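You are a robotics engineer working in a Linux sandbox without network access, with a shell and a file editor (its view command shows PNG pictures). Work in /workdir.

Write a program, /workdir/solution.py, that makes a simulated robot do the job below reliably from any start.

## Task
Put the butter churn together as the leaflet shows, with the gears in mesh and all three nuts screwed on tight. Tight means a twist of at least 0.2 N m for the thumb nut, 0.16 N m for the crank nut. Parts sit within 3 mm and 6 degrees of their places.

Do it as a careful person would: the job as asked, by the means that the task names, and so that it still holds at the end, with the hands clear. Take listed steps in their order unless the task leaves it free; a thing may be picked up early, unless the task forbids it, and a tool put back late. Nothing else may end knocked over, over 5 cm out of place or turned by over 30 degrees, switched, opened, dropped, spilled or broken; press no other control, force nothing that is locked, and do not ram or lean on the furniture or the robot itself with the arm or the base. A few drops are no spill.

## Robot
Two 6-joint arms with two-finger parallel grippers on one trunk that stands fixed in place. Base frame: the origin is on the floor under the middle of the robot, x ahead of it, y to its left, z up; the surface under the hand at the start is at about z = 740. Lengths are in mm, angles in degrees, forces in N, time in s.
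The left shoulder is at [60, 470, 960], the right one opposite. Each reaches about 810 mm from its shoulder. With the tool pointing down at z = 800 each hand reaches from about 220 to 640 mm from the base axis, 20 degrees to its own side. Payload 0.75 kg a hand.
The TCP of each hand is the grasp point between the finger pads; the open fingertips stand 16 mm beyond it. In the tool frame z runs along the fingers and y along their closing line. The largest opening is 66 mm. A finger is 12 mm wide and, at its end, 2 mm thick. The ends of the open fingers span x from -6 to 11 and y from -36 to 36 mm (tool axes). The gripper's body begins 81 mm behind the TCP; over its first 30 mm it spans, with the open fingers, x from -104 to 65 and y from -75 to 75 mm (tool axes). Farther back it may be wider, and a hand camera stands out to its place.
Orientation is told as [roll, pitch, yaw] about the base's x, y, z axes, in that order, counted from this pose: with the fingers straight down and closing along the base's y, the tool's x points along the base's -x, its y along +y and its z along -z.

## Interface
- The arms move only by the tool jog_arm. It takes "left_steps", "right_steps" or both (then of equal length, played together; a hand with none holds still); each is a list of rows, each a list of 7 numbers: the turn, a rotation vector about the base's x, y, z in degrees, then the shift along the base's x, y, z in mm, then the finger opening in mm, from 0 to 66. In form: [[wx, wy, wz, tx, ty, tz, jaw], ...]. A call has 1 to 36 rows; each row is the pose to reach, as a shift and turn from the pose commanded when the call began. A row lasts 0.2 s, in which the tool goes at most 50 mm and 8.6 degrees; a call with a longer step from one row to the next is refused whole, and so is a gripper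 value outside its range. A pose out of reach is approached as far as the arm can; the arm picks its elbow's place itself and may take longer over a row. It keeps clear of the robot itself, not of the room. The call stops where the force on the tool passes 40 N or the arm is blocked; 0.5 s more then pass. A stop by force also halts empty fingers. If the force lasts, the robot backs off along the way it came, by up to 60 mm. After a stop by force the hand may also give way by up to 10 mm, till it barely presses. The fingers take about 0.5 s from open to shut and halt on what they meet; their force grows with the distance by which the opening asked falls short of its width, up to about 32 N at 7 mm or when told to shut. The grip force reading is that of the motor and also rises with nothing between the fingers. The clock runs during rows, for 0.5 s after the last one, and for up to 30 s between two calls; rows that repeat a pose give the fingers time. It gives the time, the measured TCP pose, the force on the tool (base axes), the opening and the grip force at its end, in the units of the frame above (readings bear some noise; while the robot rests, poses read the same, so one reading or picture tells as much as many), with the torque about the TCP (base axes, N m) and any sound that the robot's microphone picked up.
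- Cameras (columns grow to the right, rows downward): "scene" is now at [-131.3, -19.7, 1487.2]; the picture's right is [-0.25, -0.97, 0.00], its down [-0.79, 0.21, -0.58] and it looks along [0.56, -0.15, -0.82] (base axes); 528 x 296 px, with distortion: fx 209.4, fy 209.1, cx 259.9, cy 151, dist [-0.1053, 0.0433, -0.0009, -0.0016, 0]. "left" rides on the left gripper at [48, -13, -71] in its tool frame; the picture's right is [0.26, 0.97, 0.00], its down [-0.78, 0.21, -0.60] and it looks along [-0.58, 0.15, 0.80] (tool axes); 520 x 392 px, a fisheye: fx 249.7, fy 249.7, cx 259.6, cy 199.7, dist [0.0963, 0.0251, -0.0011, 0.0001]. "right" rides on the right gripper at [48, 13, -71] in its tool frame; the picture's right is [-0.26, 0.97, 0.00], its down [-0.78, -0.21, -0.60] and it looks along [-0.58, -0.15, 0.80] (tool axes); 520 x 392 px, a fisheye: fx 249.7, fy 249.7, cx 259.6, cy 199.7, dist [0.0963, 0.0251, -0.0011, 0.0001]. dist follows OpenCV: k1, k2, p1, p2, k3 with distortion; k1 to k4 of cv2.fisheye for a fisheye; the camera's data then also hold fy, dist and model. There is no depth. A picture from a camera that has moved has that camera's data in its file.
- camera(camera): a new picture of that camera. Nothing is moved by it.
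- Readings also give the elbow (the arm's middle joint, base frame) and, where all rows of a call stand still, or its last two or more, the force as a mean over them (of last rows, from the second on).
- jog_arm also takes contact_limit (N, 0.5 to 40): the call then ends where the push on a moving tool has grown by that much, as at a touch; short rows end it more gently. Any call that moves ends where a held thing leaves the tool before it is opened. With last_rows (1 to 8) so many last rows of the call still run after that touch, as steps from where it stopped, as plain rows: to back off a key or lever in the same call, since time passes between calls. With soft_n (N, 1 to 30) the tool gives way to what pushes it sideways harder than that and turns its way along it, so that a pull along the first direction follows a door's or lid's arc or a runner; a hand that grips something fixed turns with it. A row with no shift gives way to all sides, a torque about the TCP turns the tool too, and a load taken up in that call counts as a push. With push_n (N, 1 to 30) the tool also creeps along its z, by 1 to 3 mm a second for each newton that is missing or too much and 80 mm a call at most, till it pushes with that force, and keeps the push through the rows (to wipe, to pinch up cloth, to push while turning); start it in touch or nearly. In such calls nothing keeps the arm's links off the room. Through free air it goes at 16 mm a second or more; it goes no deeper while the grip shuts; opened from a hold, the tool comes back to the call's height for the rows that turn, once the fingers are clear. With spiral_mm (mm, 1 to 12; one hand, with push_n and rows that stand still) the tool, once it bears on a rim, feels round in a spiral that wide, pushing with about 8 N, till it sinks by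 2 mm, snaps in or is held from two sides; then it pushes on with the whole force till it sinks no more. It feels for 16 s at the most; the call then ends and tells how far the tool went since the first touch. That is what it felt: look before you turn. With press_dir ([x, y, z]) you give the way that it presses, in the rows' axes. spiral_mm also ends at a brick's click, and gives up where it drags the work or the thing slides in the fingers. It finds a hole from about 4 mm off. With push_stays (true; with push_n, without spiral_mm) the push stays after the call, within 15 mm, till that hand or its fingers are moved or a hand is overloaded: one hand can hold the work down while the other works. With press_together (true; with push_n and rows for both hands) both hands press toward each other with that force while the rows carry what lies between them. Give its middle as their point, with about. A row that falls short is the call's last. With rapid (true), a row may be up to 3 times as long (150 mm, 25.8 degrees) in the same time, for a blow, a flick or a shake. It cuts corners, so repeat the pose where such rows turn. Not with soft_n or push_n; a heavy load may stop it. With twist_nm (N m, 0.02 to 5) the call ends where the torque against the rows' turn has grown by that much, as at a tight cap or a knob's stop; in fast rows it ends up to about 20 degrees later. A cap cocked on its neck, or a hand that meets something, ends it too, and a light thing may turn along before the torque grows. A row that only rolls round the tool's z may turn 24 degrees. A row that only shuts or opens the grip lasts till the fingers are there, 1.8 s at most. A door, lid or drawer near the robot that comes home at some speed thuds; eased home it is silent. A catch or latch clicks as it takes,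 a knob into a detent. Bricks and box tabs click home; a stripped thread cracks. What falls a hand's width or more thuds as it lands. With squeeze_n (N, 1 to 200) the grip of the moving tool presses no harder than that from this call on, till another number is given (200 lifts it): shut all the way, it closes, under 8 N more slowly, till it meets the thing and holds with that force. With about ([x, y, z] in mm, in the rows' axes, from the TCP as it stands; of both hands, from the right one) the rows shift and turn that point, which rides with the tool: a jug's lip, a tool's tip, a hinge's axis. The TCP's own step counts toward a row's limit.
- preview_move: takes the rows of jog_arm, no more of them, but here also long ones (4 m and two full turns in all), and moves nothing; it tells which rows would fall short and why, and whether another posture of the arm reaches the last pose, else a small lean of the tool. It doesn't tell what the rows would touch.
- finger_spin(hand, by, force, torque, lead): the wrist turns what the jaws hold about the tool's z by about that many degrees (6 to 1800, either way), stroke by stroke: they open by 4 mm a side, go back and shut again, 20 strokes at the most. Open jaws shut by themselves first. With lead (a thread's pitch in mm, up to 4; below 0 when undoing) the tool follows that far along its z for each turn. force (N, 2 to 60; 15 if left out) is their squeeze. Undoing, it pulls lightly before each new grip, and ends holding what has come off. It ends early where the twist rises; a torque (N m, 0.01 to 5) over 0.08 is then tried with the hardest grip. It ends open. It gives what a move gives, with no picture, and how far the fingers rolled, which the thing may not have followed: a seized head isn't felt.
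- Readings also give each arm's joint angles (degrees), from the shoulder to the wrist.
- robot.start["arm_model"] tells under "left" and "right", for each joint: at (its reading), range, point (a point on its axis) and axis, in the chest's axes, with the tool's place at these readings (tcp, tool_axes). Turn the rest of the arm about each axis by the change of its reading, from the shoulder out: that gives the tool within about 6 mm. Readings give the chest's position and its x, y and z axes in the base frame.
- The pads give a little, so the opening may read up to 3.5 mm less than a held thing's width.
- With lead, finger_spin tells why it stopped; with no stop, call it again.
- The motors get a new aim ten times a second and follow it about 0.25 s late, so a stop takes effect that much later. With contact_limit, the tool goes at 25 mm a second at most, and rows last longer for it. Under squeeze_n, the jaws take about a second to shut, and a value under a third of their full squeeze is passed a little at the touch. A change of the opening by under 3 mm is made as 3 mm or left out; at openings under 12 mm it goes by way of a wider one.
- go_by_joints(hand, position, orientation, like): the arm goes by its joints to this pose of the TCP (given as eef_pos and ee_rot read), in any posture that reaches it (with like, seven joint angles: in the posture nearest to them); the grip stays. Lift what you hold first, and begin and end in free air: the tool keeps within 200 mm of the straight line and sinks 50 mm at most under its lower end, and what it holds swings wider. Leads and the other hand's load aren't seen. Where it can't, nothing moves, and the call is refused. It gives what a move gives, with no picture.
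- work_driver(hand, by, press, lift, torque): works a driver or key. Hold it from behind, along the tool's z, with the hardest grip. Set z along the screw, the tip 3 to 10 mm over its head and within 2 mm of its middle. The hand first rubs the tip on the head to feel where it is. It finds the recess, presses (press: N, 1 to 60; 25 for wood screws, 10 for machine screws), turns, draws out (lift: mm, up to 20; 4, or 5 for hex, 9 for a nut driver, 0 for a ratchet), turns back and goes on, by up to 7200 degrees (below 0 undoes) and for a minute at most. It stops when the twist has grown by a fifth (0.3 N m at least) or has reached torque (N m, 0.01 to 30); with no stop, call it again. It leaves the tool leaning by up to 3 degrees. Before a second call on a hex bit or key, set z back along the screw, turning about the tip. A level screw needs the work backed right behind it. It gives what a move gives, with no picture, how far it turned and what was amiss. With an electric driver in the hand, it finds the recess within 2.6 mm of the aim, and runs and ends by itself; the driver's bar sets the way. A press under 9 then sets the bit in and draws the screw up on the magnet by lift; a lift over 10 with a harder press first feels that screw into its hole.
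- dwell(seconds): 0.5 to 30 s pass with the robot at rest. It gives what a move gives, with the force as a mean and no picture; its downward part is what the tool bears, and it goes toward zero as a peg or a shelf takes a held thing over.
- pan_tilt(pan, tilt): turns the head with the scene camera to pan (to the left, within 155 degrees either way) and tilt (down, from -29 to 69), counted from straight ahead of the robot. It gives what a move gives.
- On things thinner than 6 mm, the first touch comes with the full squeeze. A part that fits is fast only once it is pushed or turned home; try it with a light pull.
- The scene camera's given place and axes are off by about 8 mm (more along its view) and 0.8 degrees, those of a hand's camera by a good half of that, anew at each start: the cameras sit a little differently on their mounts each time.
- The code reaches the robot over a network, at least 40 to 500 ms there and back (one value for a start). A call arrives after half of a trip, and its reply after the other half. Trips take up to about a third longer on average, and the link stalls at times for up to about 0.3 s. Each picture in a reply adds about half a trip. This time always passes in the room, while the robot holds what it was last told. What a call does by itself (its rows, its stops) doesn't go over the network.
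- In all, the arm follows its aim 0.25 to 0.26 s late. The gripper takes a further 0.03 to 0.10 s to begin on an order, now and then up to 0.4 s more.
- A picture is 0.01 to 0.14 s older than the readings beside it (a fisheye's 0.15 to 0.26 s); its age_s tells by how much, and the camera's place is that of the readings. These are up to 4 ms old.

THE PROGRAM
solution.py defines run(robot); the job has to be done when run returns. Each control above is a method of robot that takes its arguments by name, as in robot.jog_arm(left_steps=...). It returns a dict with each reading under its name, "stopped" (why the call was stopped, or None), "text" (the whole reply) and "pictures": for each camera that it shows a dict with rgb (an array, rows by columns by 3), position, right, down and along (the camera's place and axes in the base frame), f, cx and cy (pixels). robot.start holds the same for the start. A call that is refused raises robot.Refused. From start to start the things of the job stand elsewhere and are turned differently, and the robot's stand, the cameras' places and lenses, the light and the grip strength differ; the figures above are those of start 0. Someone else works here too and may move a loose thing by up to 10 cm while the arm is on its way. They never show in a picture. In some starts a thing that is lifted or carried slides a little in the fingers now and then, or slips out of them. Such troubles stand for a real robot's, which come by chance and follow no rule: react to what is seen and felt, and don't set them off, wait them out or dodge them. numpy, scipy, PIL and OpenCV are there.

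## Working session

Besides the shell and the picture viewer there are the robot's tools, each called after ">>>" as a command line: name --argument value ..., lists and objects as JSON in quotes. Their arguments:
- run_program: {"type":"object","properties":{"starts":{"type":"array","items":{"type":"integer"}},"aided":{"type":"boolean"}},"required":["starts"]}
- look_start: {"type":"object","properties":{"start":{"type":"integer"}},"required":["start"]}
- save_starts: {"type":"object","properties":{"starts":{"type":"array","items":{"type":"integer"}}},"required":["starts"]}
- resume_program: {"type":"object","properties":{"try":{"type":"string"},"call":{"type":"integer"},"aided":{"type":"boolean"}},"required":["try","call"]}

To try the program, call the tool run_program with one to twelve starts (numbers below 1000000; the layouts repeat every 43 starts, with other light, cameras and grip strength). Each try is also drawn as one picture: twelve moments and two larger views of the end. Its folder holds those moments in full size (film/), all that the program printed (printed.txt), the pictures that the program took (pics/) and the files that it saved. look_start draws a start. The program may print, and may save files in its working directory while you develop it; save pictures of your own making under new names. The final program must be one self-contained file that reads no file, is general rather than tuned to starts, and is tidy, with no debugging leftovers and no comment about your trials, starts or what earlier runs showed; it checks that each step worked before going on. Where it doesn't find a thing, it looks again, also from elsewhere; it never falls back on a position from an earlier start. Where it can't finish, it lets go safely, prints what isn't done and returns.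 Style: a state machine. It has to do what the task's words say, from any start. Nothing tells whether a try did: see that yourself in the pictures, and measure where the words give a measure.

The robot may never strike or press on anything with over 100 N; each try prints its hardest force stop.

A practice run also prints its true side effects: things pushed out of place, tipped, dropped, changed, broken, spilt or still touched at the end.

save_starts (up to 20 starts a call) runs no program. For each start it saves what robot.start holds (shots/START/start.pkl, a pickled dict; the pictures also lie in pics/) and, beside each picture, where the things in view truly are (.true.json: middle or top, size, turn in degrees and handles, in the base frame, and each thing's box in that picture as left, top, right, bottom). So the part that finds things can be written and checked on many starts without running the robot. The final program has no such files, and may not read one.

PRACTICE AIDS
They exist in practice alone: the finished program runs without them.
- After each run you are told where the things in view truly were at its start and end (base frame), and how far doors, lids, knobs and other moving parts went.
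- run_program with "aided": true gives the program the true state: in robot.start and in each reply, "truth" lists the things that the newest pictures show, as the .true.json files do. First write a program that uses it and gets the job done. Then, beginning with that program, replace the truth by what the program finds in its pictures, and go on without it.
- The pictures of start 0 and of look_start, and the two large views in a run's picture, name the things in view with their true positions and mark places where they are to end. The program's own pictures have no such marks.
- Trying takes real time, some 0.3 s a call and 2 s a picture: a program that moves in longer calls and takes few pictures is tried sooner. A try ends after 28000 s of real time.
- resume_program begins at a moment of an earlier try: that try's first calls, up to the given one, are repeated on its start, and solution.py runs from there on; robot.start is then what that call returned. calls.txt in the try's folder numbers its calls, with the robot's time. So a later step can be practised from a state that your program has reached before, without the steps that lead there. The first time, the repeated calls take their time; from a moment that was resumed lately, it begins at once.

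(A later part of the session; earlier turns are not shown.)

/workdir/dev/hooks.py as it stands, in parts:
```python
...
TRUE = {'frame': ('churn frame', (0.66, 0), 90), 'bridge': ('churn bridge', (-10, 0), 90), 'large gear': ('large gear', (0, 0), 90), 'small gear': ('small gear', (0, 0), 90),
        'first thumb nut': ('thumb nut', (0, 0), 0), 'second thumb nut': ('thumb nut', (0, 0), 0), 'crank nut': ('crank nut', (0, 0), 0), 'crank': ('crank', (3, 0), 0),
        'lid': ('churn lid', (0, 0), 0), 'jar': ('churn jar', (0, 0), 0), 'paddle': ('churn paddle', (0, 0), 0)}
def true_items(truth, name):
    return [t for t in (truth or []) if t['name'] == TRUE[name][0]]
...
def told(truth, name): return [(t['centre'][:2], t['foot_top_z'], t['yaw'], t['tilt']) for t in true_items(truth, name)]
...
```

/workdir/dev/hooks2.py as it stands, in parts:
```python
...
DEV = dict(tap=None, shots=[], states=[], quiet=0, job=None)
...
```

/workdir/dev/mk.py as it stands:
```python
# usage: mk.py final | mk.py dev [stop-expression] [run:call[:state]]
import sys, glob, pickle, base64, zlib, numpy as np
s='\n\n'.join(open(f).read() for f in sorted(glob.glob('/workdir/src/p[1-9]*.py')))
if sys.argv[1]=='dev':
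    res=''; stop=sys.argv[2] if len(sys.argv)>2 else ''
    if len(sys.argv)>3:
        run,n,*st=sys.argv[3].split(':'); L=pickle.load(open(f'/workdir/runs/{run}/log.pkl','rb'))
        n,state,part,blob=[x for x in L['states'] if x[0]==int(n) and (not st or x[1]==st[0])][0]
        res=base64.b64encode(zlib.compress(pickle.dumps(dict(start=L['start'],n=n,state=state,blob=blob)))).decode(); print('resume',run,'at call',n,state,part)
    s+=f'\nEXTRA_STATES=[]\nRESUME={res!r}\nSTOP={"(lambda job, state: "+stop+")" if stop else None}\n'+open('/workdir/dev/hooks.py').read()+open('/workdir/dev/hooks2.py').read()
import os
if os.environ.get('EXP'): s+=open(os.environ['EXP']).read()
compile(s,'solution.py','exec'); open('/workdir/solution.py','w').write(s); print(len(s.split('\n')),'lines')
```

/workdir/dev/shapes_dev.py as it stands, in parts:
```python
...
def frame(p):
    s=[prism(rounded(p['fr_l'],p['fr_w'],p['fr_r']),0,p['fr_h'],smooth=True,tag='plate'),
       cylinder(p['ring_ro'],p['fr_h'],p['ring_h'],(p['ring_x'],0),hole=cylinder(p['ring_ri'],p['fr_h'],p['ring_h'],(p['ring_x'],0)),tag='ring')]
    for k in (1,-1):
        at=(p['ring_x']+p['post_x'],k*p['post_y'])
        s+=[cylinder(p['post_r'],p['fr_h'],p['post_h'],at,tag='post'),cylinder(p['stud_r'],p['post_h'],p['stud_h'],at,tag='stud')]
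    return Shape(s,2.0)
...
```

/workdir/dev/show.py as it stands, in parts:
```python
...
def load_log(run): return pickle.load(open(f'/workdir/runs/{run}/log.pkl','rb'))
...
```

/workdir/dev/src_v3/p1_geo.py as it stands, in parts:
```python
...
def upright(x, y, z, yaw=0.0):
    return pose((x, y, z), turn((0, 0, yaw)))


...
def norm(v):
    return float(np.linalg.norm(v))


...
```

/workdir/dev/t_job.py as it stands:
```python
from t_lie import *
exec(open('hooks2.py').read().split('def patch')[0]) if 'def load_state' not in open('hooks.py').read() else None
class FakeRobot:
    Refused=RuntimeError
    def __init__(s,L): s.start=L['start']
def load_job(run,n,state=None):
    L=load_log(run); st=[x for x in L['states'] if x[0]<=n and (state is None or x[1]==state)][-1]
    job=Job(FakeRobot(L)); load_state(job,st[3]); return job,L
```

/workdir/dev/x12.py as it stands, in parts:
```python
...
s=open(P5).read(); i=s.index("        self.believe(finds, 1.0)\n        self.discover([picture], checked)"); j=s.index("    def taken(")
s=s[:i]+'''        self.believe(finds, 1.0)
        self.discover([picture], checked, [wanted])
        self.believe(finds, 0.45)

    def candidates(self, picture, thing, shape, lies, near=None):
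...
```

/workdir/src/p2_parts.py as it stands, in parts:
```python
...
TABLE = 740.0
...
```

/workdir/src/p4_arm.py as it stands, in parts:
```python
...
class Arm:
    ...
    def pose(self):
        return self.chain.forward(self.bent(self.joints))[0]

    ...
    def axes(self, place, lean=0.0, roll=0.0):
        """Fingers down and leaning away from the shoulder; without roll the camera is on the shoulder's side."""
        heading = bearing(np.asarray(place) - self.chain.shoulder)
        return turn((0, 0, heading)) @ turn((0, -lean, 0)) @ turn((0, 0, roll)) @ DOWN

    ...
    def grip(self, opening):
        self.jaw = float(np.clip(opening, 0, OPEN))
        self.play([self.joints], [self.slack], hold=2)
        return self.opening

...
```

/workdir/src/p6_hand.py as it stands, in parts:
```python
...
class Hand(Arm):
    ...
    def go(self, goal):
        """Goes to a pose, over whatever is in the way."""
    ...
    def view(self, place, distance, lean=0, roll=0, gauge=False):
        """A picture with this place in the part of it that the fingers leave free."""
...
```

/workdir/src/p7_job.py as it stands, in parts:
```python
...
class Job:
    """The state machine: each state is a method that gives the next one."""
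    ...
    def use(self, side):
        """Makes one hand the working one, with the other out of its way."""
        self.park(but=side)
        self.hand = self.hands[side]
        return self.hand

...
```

```bash
cd /workdir/runs; awk '/aim small gear/{f=1} /aim large gear/{f=0} f' 036_start91/out.txt | cut -c1-150 | head -60; cd ../dev; rm -f ../pics/m.png; python3 show.py 036_start59 3 440 529r 543r 553r 555z 562z 564z
```

```text
== 469 aim small gear t=961.6 real=1492
  471 see frame 0.81/103/2.15 by [-0.8 -1.8  1.2 -0.1 -0.1  0.8] err [-0.2 -0.1  1.2] 0.3
  471 see frame 0.82/103/2.17 by [-0.8 -1.6  0.8 -0.3 -0.1  0.6] err [-0.1  0.   0.8] 0.0
  471 see bridge 0.73/422/2.20 by [ 0.7  1.4 -0.7 -0.1  0.1 -0. ] err [-1.   0.6  0.1] 0.4
  471 see paddle end 0.99/105/2.83 by [-0.6 -0.4 -0.1  0.  -0.   0.3]
== 471 find small gear t=966.4 real=1496
  473 see small gear 0.60/483/1.18 by [-0.6 -1.3  0.6 -0.   0.   0.9] err [-1.3 -1.1  0.6] 0.8
  473 see large gear 0.72/629/1.50 by [-0.9 -0.1  0.6 -0.   0.1 -0.6] err [-1.5 -0.4  0.6] -0.6
== 473 pick small gear t=970.4 real=1499
  grasp right small gear at [ 537. -113.  746.] cost 0.6 lean 6 tip 11.3 open 36 world 6 j [-1. 66. -1.] room 9.0 stretch 577
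  475 see small gear 0.65/470/1.39 by [-0.2  0.2  0.8  0.  -0.  -0.8] err [-1.5 -0.9  0.8] -0.1
  477 see small gear 0.71/432/1.67 by [-0.3  0.1  0.7  0.  -0.1  0.3] err [-1.8 -0.8  1.5] 0.2
  485 settle 7  [ 0.5 -0.5  1.6 -0.6  0.5 -0. ]
  487 clasp small gear 18.1 (17.9) force 26.7
  489 see small gear* 0.73/299/1.81 by [ 1.   0.8  0.8  0.5 -0.8 -0.2] err [-2.2 -0.7  1.5] -0.1
  489 see small gear* 0.73/299/1.81 by [ 1.   0.8  0.8  0.6 -0.8 -0.2] err [-2.2 -0.7  1.5] -0.0
== 489 put_on small gear t=993.7 real=1515
  seat (1.7,-1.1,140.7 yaw 115.7 tilt 0.0) held [ -4.7  -0.  -26.6  -2.1   5.9 -36.3]
  492 see small gear* 0.66/311/1.73 by [ 0.4 -0.  -2.2 -0.9  0.4  0.5] err [-1.5  1.3  0.7] -1.8
  492 see bridge 0.73/322/2.01 by [ 0.5 -0.2  1.7 -0.  -0.3 -0.4] err [-0.5  0.3  1.7] 0.0
  495 see small gear* 0.67/311/1.74 by [ 0.4  0.  -2.3 -0.8  0.3  0.7] err [-1.7  1.8  0.8] -1.3
  495 see bridge 0.73/313/2.02 by [ 0.1 -0.   1.7  0.  -0.3  0. ] err [-0.4  0.3  1.7] 0.1
  498 see small gear* 0.69/311/1.76 by [ 0.4 -0.  -2.3 -1.1  0.2  0.8] err [-1.5  0.9  0.1] -1.5
  498 see bridge 0.75/291/2.05 by [-0.  -0.1  1.4 -0.1 -0.3  0. ] err [-0.5  0.1  1.4] 0.1
  499 dip [ -0.6  -0.9 -13.7] gap [ -0.2  -1.  -16.6  -0.3  -0.1  -0. ] F [ 0. -0.  2.] []
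  500 see small gear* 0.78/309/1.88 by [-0.1 -0.2 -1.7 -0.9  0.7  1.7] err [-1.6  0.5  1.3] -0.7
  500 see bridge 0.81/255/2.09 by [-0.1  0.3  1.4 -0.  -0.5  0.1] err [-0.6  0.4  1.4] 0.2
  501 peck [-0.5 -0.2 -0. ] gap [ -0.5   0.  -17.    0.3  -0.3  -0.2] F [0. 0. 3.] []
  502 peck [-0.4  0.  -0. ] gap [  0.8   0.3 -16.9   0.6  -0.7  -0. ] F [-5. -7.  0.] []
  503 peck [ 0.6  0.3 -0. ] gap [ -0.1  -0.6 -16.5   0.3  -0.3  -2.8] F [-1. -1.  1.] []
  504 see small gear* 0.75/308/1.86 by [-0.1 -0.2 -1.7 -1.   0.8  1.7] err [-1.1  0.8  1.6] -0.7
  504 see bridge 0.73/253/2.04 by [ 0.  -0.1  1.6 -0.1 -0.3 -0. ] err [-0.6  0.3  1.6] 0.1
  505 peck [ 0.3 -0.1 -0. ] gap [ -0.5   0.2 -16.8   0.6  -0.3   2.8] F [-4. -6.  1.] []
  506 peck [-1.1  0.  -0. ] gap [  0.5  -0.6 -16.3  -0.2  -0.1  -5.8] F [-2. -4.  1.] []
  507 peck [ 1.3 -1.  -0. ] gap [ -0.5   1.3 -17.9   1.1  -0.3   5.8] F [-2. -2.  2.] []
  508 see small gear* 0.69/309/1.76 by [-0.  -0.2 -1.9 -1.2  0.7  1.5] err [-1.7  1.   1.2] -0.5 tilt 2
  508 see bridge 0.72/257/1.97 by [-0.5  0.4 -0.3  0.2 -0.6 -0.4] err [-1.   0.8 -0.3] -0.3
  509 peck [-1.   2.4 -0. ] gap [  0.6   0.1 -19.    0.5  -0.7   0.3] F [-2. -3.  0.] []
  510 peck [-0.1 -1.1 -0. ] gap [  1.1   1.5 -19.1   0.7  -0.7   0.1] F [-3. -6.  2.] []
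  511 peck [ 2.2  1.7 -0. ] gap [ -2.3  -1.5 -18.8  -0.1   0.2  -3.1] F [-2. -2.  3.] []
  512 see small gear* 0.74/307/1.85 by [ 0.2 -0.1 -2.  -1.1  0.4  1.7] err [-1.4  1.3  1.1] -0.7
  512 see bridge 0.77/259/2.10 by [ 0.6 -0.3  1.5 -0.  -0.3  0.5] err [-0.4  0.4  1.5] 0.2
  513 peck [-2.7 -1.1 -0. ] gap [  1.7  -0.9 -16.3   0.   -0.7   3. ] F [-1. -1.  2.] []
  514 peck [ 2.  -2.2 -0. ] gap [ -1.    1.4 -17.7  -0.1   0.5  -6. ] F [-4. -7.  2.] []
  515 peck [-0.3  2.7 -0. ] gap [ -0.4  -1.7 -18.1   0.1  -0.4   5.9] F [-0.  0.  1.] []
  516 see small gear* 0.72/309/1.81 by [ 0.3 -0.1 -2.2 -1.3  0.2  1. ] err [-1.7  1.2  1.1] -1.1
  516 see bridge 0.78/276/2.06 by [-0.1 -0.2  1.4  0.1 -0.5 -0.1] err [-0.5  0.3  1.4] 0.1
  517 peck [-1.9 -2.6 -0. ] gap [  0.9   0.1 -17.    0.1  -0.4   0.2] F [-1. -0.  3.] []
  518 peck [ 2.5 -0.3 -0. ] gap [ -1.7   0.7 -17.8   0.    0.2  -0.4] F [-3. -3.  4.] []
  519 peck [-2.5  2.2 -0. ] gap [  1.4  -0.9 -15.7  -0.4  -0.5  -2.6] F [-3. -5.  0.] []
  520 slide  gap [ 1.  -0.8 -8.9 -0.7 -0.3 -2.9] F [0. 0. 3.] []
  521 dip [  0.  -0. -12.] gap [ 0.9 -1.9  0.3 -0.3 -0.6 -2.8] F [-1. -4.  5.] []
== 524 inspect small gear t=1073.4 real=1585
  525 see bridge 0.73/356/1.91 by [-0.1 -0.1  0.6 -0.1 -0.3 -0.1] err [-0.6  0.2  0.6] 0.1
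  525 see small gear 0.66/369/1.55 by [ 0.2  0.9 -0.9 -0.2  0.   0.1] err [-1.9  1.8 -0.6] -1.7
```

View /workdir/pics/m.png

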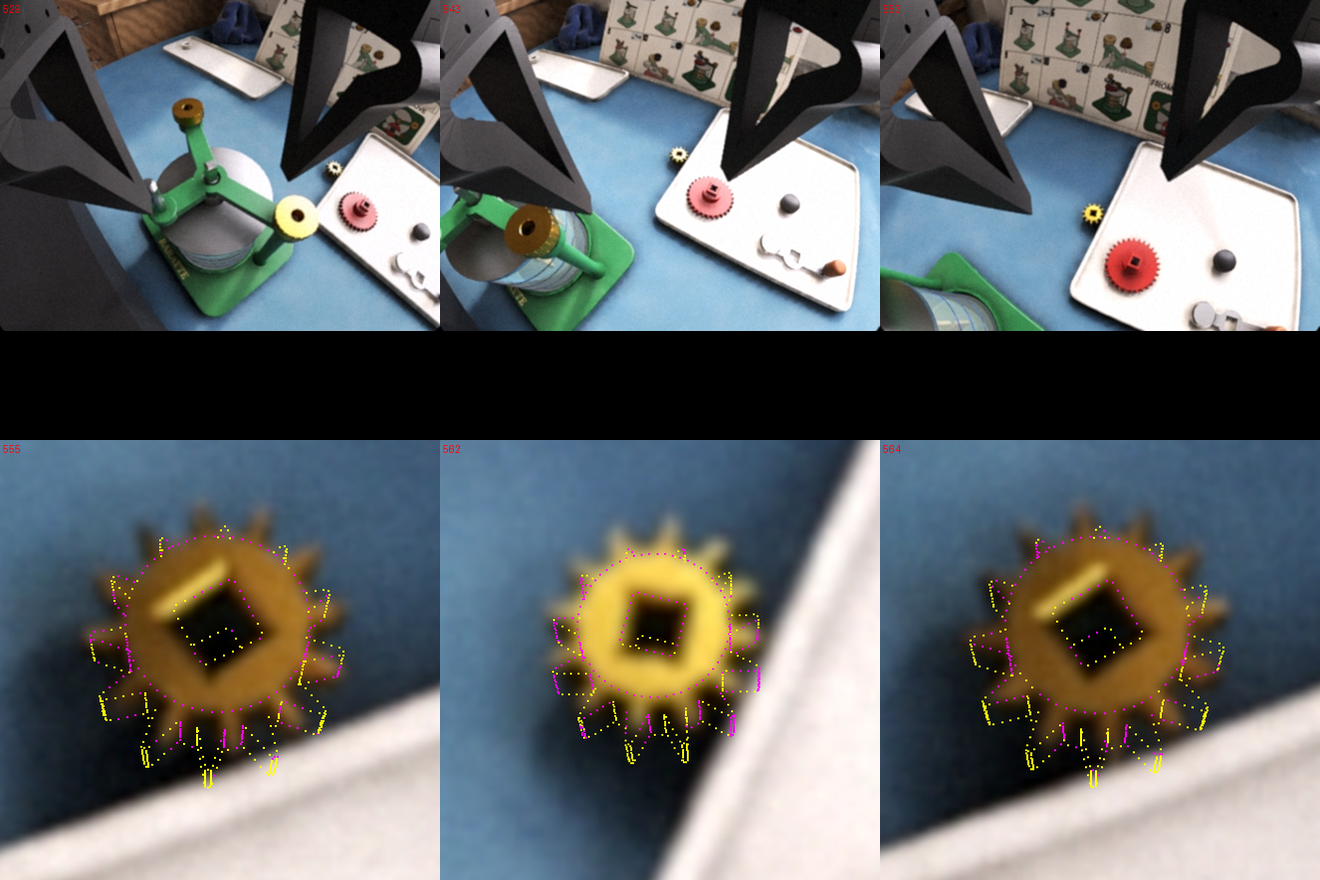

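```bash
cd /workdir/dev; cat > t_sl2.py <<'EOF'
from t_job import *
import glob,re
for d in sorted(glob.glob('../runs/0[23]*_start*')):
    run=os.path.basename(d)
    if not os.path.exists(d+'/out.txt') or 'slipped' not in open(d+'/out.txt').read(): continue
    try: L=load_log(run)
    except Exception: print(run,'no log'); continue
    log=L['log']
    for i,e in enumerate(log):
        if 'left the tool' in (e['rep'].get('stopped') or ''):
            side='left' if 'left_steps' in e['kw'] else 'right'
            st=[x for x in L['states'] if x[0]<e['n']][-1]; name=st[2]
            j=max(k for k in range(i) if log[k]['rep'].get(side+'_opening',0)>log[i-1]['rep'].get(side+'_opening',0)+5)+1
            p0,p1=np.array(log[j]['rep'][side+'_eef_pos']),np.array(e['rep'][side+'_eef_pos'])
            T=[t for s in L['shots'] if s['n']>e['n'] for t in true_items(s['truth'],name)] if name in TRUE else []
            print(run,e['n'],st[1],name,f"dt {e['rep']['time_s']-log[j]['rep']['time_s']:.1f} up {p1[2]-p0[2]:.0f} level {norm((p1-p0)[:2]):.0f}",[(t['centre'],t['tilt']) for t in T[:2 if 'thumb' in name else 1]])
EOF
python3 t_sl2.py; ls -d ../runs/0[23]*_start* | wc -l
```

```text
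79Traceback (most recent call last):
  File "/workdir/dev/t_sl2.py", line 14, in <module>
    p0,p1=np.array(log[j]['rep'][side+'_eef_pos']),np.array(e['rep'][side+'_eef_pos'])
                   ~~~~~~~~~~~~~^^^^^^^^^^^^^^^^^
KeyError: 'left_eef_pos'
```

```bash
cd /workdir/dev; sed -i "s/log=L\['log'\]/log=[e for e in L['log'] if 'left_eef_pos' in e['rep']]/" t_sl2.py; python3 t_sl2.py
```

```text
026_start15 176 put_on paddle dt 5.8 up 56 level 111 [([532.0, 337.0, 817.0], 0)]
026_start15 461 screw second thumb nut dt 15.8 up 3 level 17 []
028_start7 195 put_on lid dt 6.7 up 87 level 178 [([506.0, 231.0, 762.0], 13)]
028_start8 109 pick jar dt 2.5 up 36 level 0 [([586.0, 150.0, 796.0], 0)]
028_start8 126 pick jar dt 2.2 up 35 level 1 [([585.0, 150.0, 796.0], 0)]
031_start13 190 put_on lid dt 6.5 up 100 level 224 [([475.0, 197.0, 753.0], 0)]
034_start13 261 pick bridge dt 3.6 up 35 level 1 [([574.0, -182.0, 768.0], 0)]
034_start51 181 pick lid dt 3.3 up 36 level 0 [([586.0, 285.0, 759.0], 0)]
034_start51 204 put_on lid dt 7.8 up 105 level 228 [([460.0, 141.0, 753.0], 0)]
034_start7 243 pick first thumb nut dt 3.7 up 40 level 2 [([597.0, -316.0, 753.0], 0), ([479.0, -285.0, 753.0], 0)]
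035_start57 122 pick jar dt 3.9 up 35 level 2 [([585.0, 203.0, 796.0], 0)]
035_start57 563 pick large gear dt 3.9 up 39 level 0 [([456.0, -129.0, 760.0], 0)]
036_start59 519 put_on small gear dt 8.9 up 176 level 274 [([493.0, -111.0, 748.0], 180)]
```

```bash
cd /workdir/dev; sed -n '90,271p' ../src/p1_geo.py | grep -n "class \|def \|heart\|self.radius\|self.height\|self.points" ; sed -n '/^class Shape/,/def edges/p' ../src/p1_geo.py; ls exp* 2>/dev/null
```

```text
2:def yaw_of(T):
6:def tilt_of(T):
10:def bearing(v):
16:class Solid:
19:    def __init__(self, low, high, circle=None, hole=None, tag='', smooth=False):
27:    def distance(self, points):
38:    def skin(self, spacing):
47:    def span(self, points, rays, margin):
54:    def hides(self, points, rays, lengths, margin):
63:    def rim(self, upper, spacing):
74:    def flanks(self, eye, spacing):
94:def segment(p, q, spacing):
100:def cylinder(r, z0, z1, at=(0, 0), top=None, **more):
107:def prism(outline, z0, z1, top=None, **more):
112:def square(side):
116:def bar(p, q, width):
122:def rounded(length, width, radius):
128:def tooth(angle, root, tip, root_width, tip_width):
133:class Shape:
136:    def __init__(self, solids, spacing=1.5, clear=False, faint=(), bare=(), lines=()):
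154:        self.points, self.directions, self.tags = np.vstack(points), np.vstack(directions), np.array(tags)
155:        self.radius, self.height = np.hypot(*self.points[:, :2].T).max(), self.points[:, 2].max()
156:        self.heart = self.points[self.painted(self.tags)].mean(0)
158:    def painted(self, tags):
161:    def distance(self, points):
164:    def skin(self, spacing):
167:    def hides(self, points, eye, margin=0.15):
176:    def edges(self, eye):
181:        return (np.vstack([self.points] + [p for p, _ in flanks])[keep],
class Shape:
    """A union of solids and its edges. Faint edges don't show in pictures; bare solids lack the thing's colour."""

    def __init__(self, solids, spacing=1.5, clear=False, faint=(), bare=(), lines=()):
        self.solids, self.spacing, self.clear, self.faint, self.bare = solids, spacing, clear, faint, bare
        points, directions, tags = [], [], []
        for solid in solids:
            for body, name in ((solid, solid.tag), (solid.hole, solid.tag + ' hole')):
                for upper in (True, False) if body is not None else ():
                    p, d = body.rim(upper, spacing * (2 if np.ptp(body.low[:, 0]) > 80 else 1))
                    out = np.cross(d, UP)
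                    filled = sum(self.distance(p + a * out + b * UP) < 0 for a in (0.12, -0.12) for b in (0.12, -0.12))
                    crease = filled % 2 == 1
                    points.append(p[crease])
                    directions.append(d[crease])
                    tags += [name + (' top' if upper else ' foot')] * int(crease.sum())
        for radius, height in lines:
            p, d = cylinder(radius, 0, height).rim(True, 2 * spacing)
            points.append(p)
            directions.append(d)
            tags += ['line'] * len(p)
        self.points, self.directions, self.tags = np.vstack(points), np.vstack(directions), np.array(tags)
        self.radius, self.height = np.hypot(*self.points[:, :2].T).max(), self.points[:, 2].max()
        self.heart = self.points[self.painted(self.tags)].mean(0)

    def painted(self, tags):
        return np.array([tag.split()[0] not in self.bare for tag in tags], bool)

    def distance(self, points):
        return np.min([solid.distance(points) for solid in self.solids], 0)

    def skin(self, spacing):
        return np.vstack([solid.skin(spacing) for solid in self.solids])

    def hides(self, points, eye, margin=0.15):
        hidden = np.zeros(len(points), bool)
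        if not self.clear:
            lengths = np.linalg.norm(eye - points, axis=1)
            rays = (eye - points) / lengths[:, None]
            for solid in self.solids:
                hidden |= solid.hides(points, rays, lengths, margin)
        return hidden

    def edges(self, eye):
```

```bash
cd /workdir/dev; cat > x_drop.py <<'EOF'

TODO = []
def _choose(self):
    if not self.bench.frame.sure: return self.locate
    if not self.surveyed:
        self.part = self.bench.parts[0]; TODO[:] = ['first thumb nut', 'second thumb nut', 'small gear', 'crank nut']; return self.survey
    if not TODO:
        hand = self.use('right')
        for y in (-250, -50): hand.view((380, y, TABLE), 330)
        self.part = None; return self.report
    self.part = self.bench.named[TODO[0]]; return self.find
Job.choose = _choose
def _drop(self):
    hand, part = self.hand, self.part; TODO.pop(0); k = len(TODO)
    rnd = np.random.default_rng(int(abs(hand.errors.sum()) * 1e6) + k)
    place = np.array([335.0, -290 + 85 * k, TABLE + 170])
    hand.go(pose(place, hand.axes(place, rnd.uniform(25, 50), 0)))
    hand.cargo = None; part.held = None; part.pose = upright(*place[:2], TABLE); part.sure = False
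    hand.grip(50); hand.robot.dwell(seconds=2)
    hand.view((*place[:2], TABLE), 250); print('landed', part.name, told(DEV['tap'].truth, part.name))
    return self.choose
Job.set_aside = Job.put_on = _drop
EOF
EXP=x_drop.py python3 mk.py dev
```

```text
2299 lines
```

>>> run_program --starts '[0,7,16,18]' --aided true

```text
start 0: the program ran to its end; ended at 261 s after 122 calls; force stops 0; side effects: churn nut1 on the floor; picture: runs/037_start0/film.png
truly, at the start (base frame, mm): churn frame middle [523.0, -60.0, 814.0], turned -90.0 degrees; churn jar middle [591.0, 101.0, 796.0], turned -90.0 degrees; churn paddle middle [589.0, 348.0, 817.0], turned -90.0 degrees; churn lid middle [589.0, 234.0, 759.0], turned -90.0 degrees; churn bridge middle [578.0, -280.0, 768.0], turned -90.0 degrees; small gear middle [538.0, -212.0, 754.0], turned -90.0 degrees; large gear middle [456.0, -228.0, 760.0], turned -90.0 degrees; crank middle [263.0, -429.0, 757.0], turned 99.0 degrees; thumb nut middle [593.0, -408.0, 753.0], turned -90.0 degrees; thumb nut middle [547.0, -394.0, 753.0], turned 178.0 degrees; crank nut middle [445.0, -313.0, 755.0], turned 26.0 degrees; enamel tray middle [518.0, -310.0, 747.0], turned -90.0 degrees; enamel tray middle [589.0, 220.0, 750.0], turned -90.0 degrees; butter churn leaflet middle [748.0, -60.0, 873.0], turned -90.0 degrees
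truly, at the end (base frame, mm): churn frame middle [523.0, -60.0, 814.0], turned -90.0 degrees; churn jar middle [591.0, 101.0, 796.0], turned -90.0 degrees; churn paddle middle [589.0, 348.0, 817.0], turned -90.0 degrees; churn lid middle [589.0, 234.0, 759.0], turned -90.0 degrees; churn bridge middle [578.0, -280.0, 768.0], turned -90.0 degrees; small gear middle [391.0, -154.0, 748.0], turned -121.0 degrees; large gear middle [456.0, -228.0, 760.0], turned -90.0 degrees; crank middle [263.0, -429.0, 757.0], turned 99.0 degrees; thumb nut middle [513.0, 174.0, 747.0], turned -159.0 degrees; crank nut middle [377.0, -239.0, 753.0], turned -16.0 degrees; coffee jug middle [627.0, 600.0, 975.0], turned 0.0 degrees; enamel tray middle [518.0, -310.0, 747.0], turned -90.0 degrees; enamel tray middle [589.0, 220.0, 750.0], turned -90.0 degrees; butter churn leaflet middle [748.0, -60.0, 873.0], turned -90.0 degrees; radio tuning knob middle [749.0, 541.0, 956.0], turned to 0.0 degrees (shut 0.0, open 270.0)
truly, parts that move: radio tuning knob turns from 0 (shut) to 270 (open) degrees: 0 at the start, 0 to 0 on the way, 0 at the end; radio volume knob turns from 0 (shut) to 270 (open) degrees: 0 at the start, 0 to 0 on the way, 0 at the end
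landed first thumb nut [([593.0, -408.0], [746.0, 761.0], -90.0, 0), ([486.0, 1059.0], [0.0, 15.0], -97.0, 0)]
landed second thumb nut [([513.0, 174.0], [740.0, 755.0], -159.0, 0), ([486.0, 1059.0], [0.0, 15.0], -97.0, 0)
landed small gear [([391.0, -154.0], [740.0, 757.0], -121.0, 180)]
landed crank nut [([377.0, -239.0], [735.0, 771.0], -16.0, 90)]
Not in place: jar, paddle, lid, bridge, first thumb nut, second thumb nut, small gear, large gear, crank, cran calls 122 cpu 101 MB 148

start 7: the program ran to its end; ended at 263 s after 123 calls; force stops 0; side effects: none; picture: runs/037_start7/film.png
truly, at the start (base frame, mm): churn frame middle [523.0, 40.0, 814.0], turned -90.0 degrees; churn jar middle [591.0, 201.0, 796.0], turned -90.0 degrees; churn paddle middle [589.0, 448.0, 817.0], turned -90.0 degrees; churn lid middle [589.0, 334.0, 759.0], turned -90.0 degrees; churn bridge middle [578.0, -180.0, 768.0], turned -90.0 degrees; small gear middle [538.0, -112.0, 754.0], turned -90.0 degrees; large gear middle [456.0, -128.0, 760.0], turned -90.0 degrees; crank middle [433.0, -258.0, 763.0], turned -90.0 degrees; thumb nut middle [597.0, -316.0, 753.0], turned 20.0 degrees; thumb nut middle [480.0, -287.0, 753.0], turned -98.0 degrees; crank nut middle [498.0, -230.0, 755.0], turned -90.0 degrees; tablet dish middle [490.0, 895.0, 910.0], turned 180.0 degrees; coffee jug middle [627.0, 700.0, 975.0], turned 0.0 degrees; right buffet top drawer middle [575.0, 900.0, 776.0], slid to 0.0 (shut 0.0, open 290.0); radio volume knob middle [749.0, 688.0, 956.0], turned to 0.0 degrees (shut 0.0, open 270.0); radio tuning knob middle [749.0, 641.0, 956.0], turned to 0.0 degrees (shut 0.0, open 270.0)
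truly, at the end (base frame, mm): churn frame middle [523.0, 40.0, 814.0], turned -90.0 degrees; churn jar middle [591.0, 201.0, 796.0], turned -90.0 degrees; churn paddle middle [589.0, 448.0, 817.0], turned -90.0 degrees; churn lid middle [589.0, 334.0, 759.0], turned -90.0 degrees; churn bridge middle [578.0, -180.0, 768.0], turned -90.0 degrees; small gear middle [304.0, -237.0, 748.0], turned 23.0 degrees; large gear middle [456.0, -128.0, 760.0], turned -90.0 degrees; crank middle [425.0, -230.0, 763.0], turned -89.0 degrees; thumb nut middle [406.0, -28.0, 747.0], turned -31.0 degrees; thumb nut middle [414.0, 78.0, 747.0], turned -28.0 degrees; crank nut middle [408.0, -260.0, 759.0], turned -92.0 degrees; enamel tray middle [518.0, -210.0, 747.0], turned -90.0 degrees; enamel tray middle [589.0, 320.0, 750.0], turned -90.0 degrees; coffee jug middle [627.0, 700.0, 975.0], turned 0.0 degrees; butter churn leaflet middle [748.0, 40.0, 873.0], turned -90.0 degrees
truly, parts that move: right buffet top drawer slides from 0 (shut) to 290 (open) mm: 0 at the start, 0 to 0 on the way, 0 at the end; radio volume knob turns from 0 (shut) to 270 (open) degrees: 0 at the start, 0 to 0 on the way, 0 at the end; radio tuning knob turns from 0 (shut) to 270 (open) degrees: 0 at the start, 0 to 0 on the way, 0 at the end
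landed first thumb nut [([597.0, -316.0], [746.0, 761.0], 20.0, 0), ([414.0, 78.0], [740.0, 755.0], -28.0, 0)]
landed second thumb nut [([406.0, -28.0], [740.0, 755.0], -31.0, 0), ([414.0, 78.0], [740.0, 755.0], -28.0, 0)
landed small gear [([304.0, -237.0], [740.0, 757.0], 23.0, 180)]
landed crank nut [([408.0, -260.0], [744.0, 775.0], -92.0, 142)]
Not in place: jar, paddle, lid, bridge, first thumb nut, second thumb nut, small gear, large gear, crank, cran calls 123 cpu 113 MB 149

start 16: the program ran to its end; ended at 344 s after 172 calls; force stops 0; side effects: none; picture: runs/037_start16/film.png
truly, at the start (base frame, mm): churn frame middle [522.0, -18.0, 814.0], turned -91.0 degrees; churn jar middle [591.0, 151.0, 796.0], turned -90.0 degrees; churn paddle middle [566.0, 420.0, 817.0], turned 134.0 degrees; churn lid middle [589.0, 284.0, 759.0], turned -90.0 degrees; churn bridge middle [578.0, -230.0, 768.0], turned -90.0 degrees; small gear middle [538.0, -162.0, 754.0], turned -90.0 degrees; large gear middle [456.0, -178.0, 760.0], turned -90.0 degrees; crank middle [433.0, -308.0, 763.0], turned -90.0 degrees; thumb nut middle [593.0, -358.0, 753.0], turned -90.0 degrees; thumb nut middle [528.0, -358.0, 753.0], turned -90.0 degrees; crank nut middle [498.0, -280.0, 755.0], turned -90.0 degrees; enamel tray middle [518.0, -260.0, 747.0], turned -90.0 degrees; enamel tray middle [589.0, 270.0, 750.0], turned -90.0 degrees; butter churn leaflet middle [748.0, -10.0, 873.0], turned -90.0 degrees
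truly, at the end (base frame, mm): churn frame middle [522.0, -18.0, 814.0], turned -91.0 degrees; churn jar middle [591.0, 151.0, 796.0], turned -90.0 degrees; churn paddle middle [566.0, 420.0, 817.0], turned 134.0 degrees; churn lid middle [589.0, 284.0, 759.0], turned -90.0 degrees; churn bridge middle [583.0, -232.0, 768.0], turned -89.0 degrees; small gear middle [368.0, -169.0, 748.0], turned 44.0 degrees; large gear middle [459.0, -181.0, 760.0], turned -89.0 degrees; crank middle [440.0, -313.0, 763.0], turned -89.0 degrees; thumb nut middle [432.0, 26.0, 747.0], turned -36.0 degrees; enamel tray middle [524.0, -263.0, 747.0], turned -89.0 degrees; coffee jug middle [627.0, 650.0, 975.0], turned 0.0 degrees; enamel tray middle [589.0, 270.0, 750.0], turned -90.0 degrees; butter churn leaflet middle [748.0, -10.0, 873.0], turned -90.0 degrees
truly, parts that move: radio tuning knob turns from 0 (shut) to 270 (open) degrees: 0 at the start, 0 to 0 on the way, 0 at the end; radio volume knob turns from 0 (shut) to 270 (open) degrees: 0 at the start, 0 to 0 on the way, 0 at the end
landed first thumb nut [([196.0, 345.0], [740.0, 768.0], 127.0, 90), ([535.0, -361.0], [746.0, 761.0], -89.0, 
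pick: the second thumb nut is not where it was
landed second thumb nut [([196.0, 345.0], [740.0, 768.0], 127.0, 90), ([432.0, 26.0], [740.0, 755.0], -36.0, 1
pick: the fingers closed to 26 mm, not on the small gear
landed small gear [([368.0, -169.0], [740.0, 757.0], 44.0, 0)]
landed crank nut [([212.0, -322.0], [740.0, 758.0], -89.0, 180)]
Not in place: jar, paddle, lid, bridge, first thumb nut, second thumb nut, small gear, large gear, crank, cran calls 172 cpu 106 MB 152

start 18: the program ran to its end; ended at 223 s after 119 calls; force stops 0; side effects: churn nut0 on the floor; picture: runs/037_start18/film.png
truly, at the start (base frame, mm): churn frame middle [523.0, 40.0, 814.0], turned -90.0 degrees; churn jar middle [591.0, 201.0, 796.0], turned -90.0 degrees; churn paddle middle [624.0, 483.0, 817.0], turned 176.0 degrees; churn lid middle [589.0, 334.0, 759.0], turned -90.0 degrees; churn bridge middle [578.0, -180.0, 768.0], turned -90.0 degrees; small gear middle [538.0, -112.0, 754.0], turned -90.0 degrees; large gear middle [456.0, -128.0, 760.0], turned -90.0 degrees; crank middle [298.0, -234.0, 757.0], turned -108.0 degrees; thumb nut middle [593.0, -308.0, 753.0], turned -90.0 degrees; thumb nut middle [480.0, -226.0, 753.0], turned -88.0 degrees; crank nut middle [482.0, -287.0, 755.0], turned -112.0 degrees; tablet dish middle [490.0, 895.0, 910.0], turned 180.0 degrees; coffee jug middle [627.0, 700.0, 975.0], turned 0.0 degrees; enamel tray middle [518.0, -210.0, 747.0], turned -90.0 degrees; right buffet top drawer middle [575.0, 900.0, 776.0], slid to 0.0 (shut 0.0, open 290.0); radio volume knob middle [749.0, 688.0, 956.0], turned to 0.0 degrees (shut 0.0, open 270.0)
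truly, at the end (base frame, mm): 
truly, parts that move: right buffet top drawer slides from 0 (shut) to 290 (open) mm: 0 at the start, 0 to 0 on the way, 0 at the end; radio volume knob turns from 0 (shut) to 270 (open) degrees: 0 at the start, 0 to 0 on the way, 0 at the end; radio tuning knob turns from 0 (shut) to 270 (open) degrees: 0 at the start, 0 to 0 on the way, 0 at the end
landed first thumb nut [([593.0, -308.0], [746.0, 761.0], -90.0, 0), ([373.0, 22.0], [740.0, 755.0], -16.0, 18
landed second thumb nut [([341.0, -113.0], [885.0, 919.0], -91.0, 37), ([373.0, 22.0], [740.0, 755.0], -16.0, 
landed small gear []
landed crank nut [([482.0, -287.0], [746.0, 764.0], -111.0, 0)]
Not in place: jar, paddle, lid, bridge, first thumb nut, second thumb nut, small gear, large gear, crank, cran calls 119 cpu 107 MB 151
```

```bash
cd /workdir; ls; wc -l src/*
```

```text
dev
pics
runs
shots
solution.py
src
start0
tools
   271 src/p1_geo.py
   266 src/p2_parts.py
   259 src/p3_sight.py
   328 src/p4_arm.py
   254 src/p5_bench.py
   420 src/p6_hand.py
   298 src/p7_job.py
  2096 total
```

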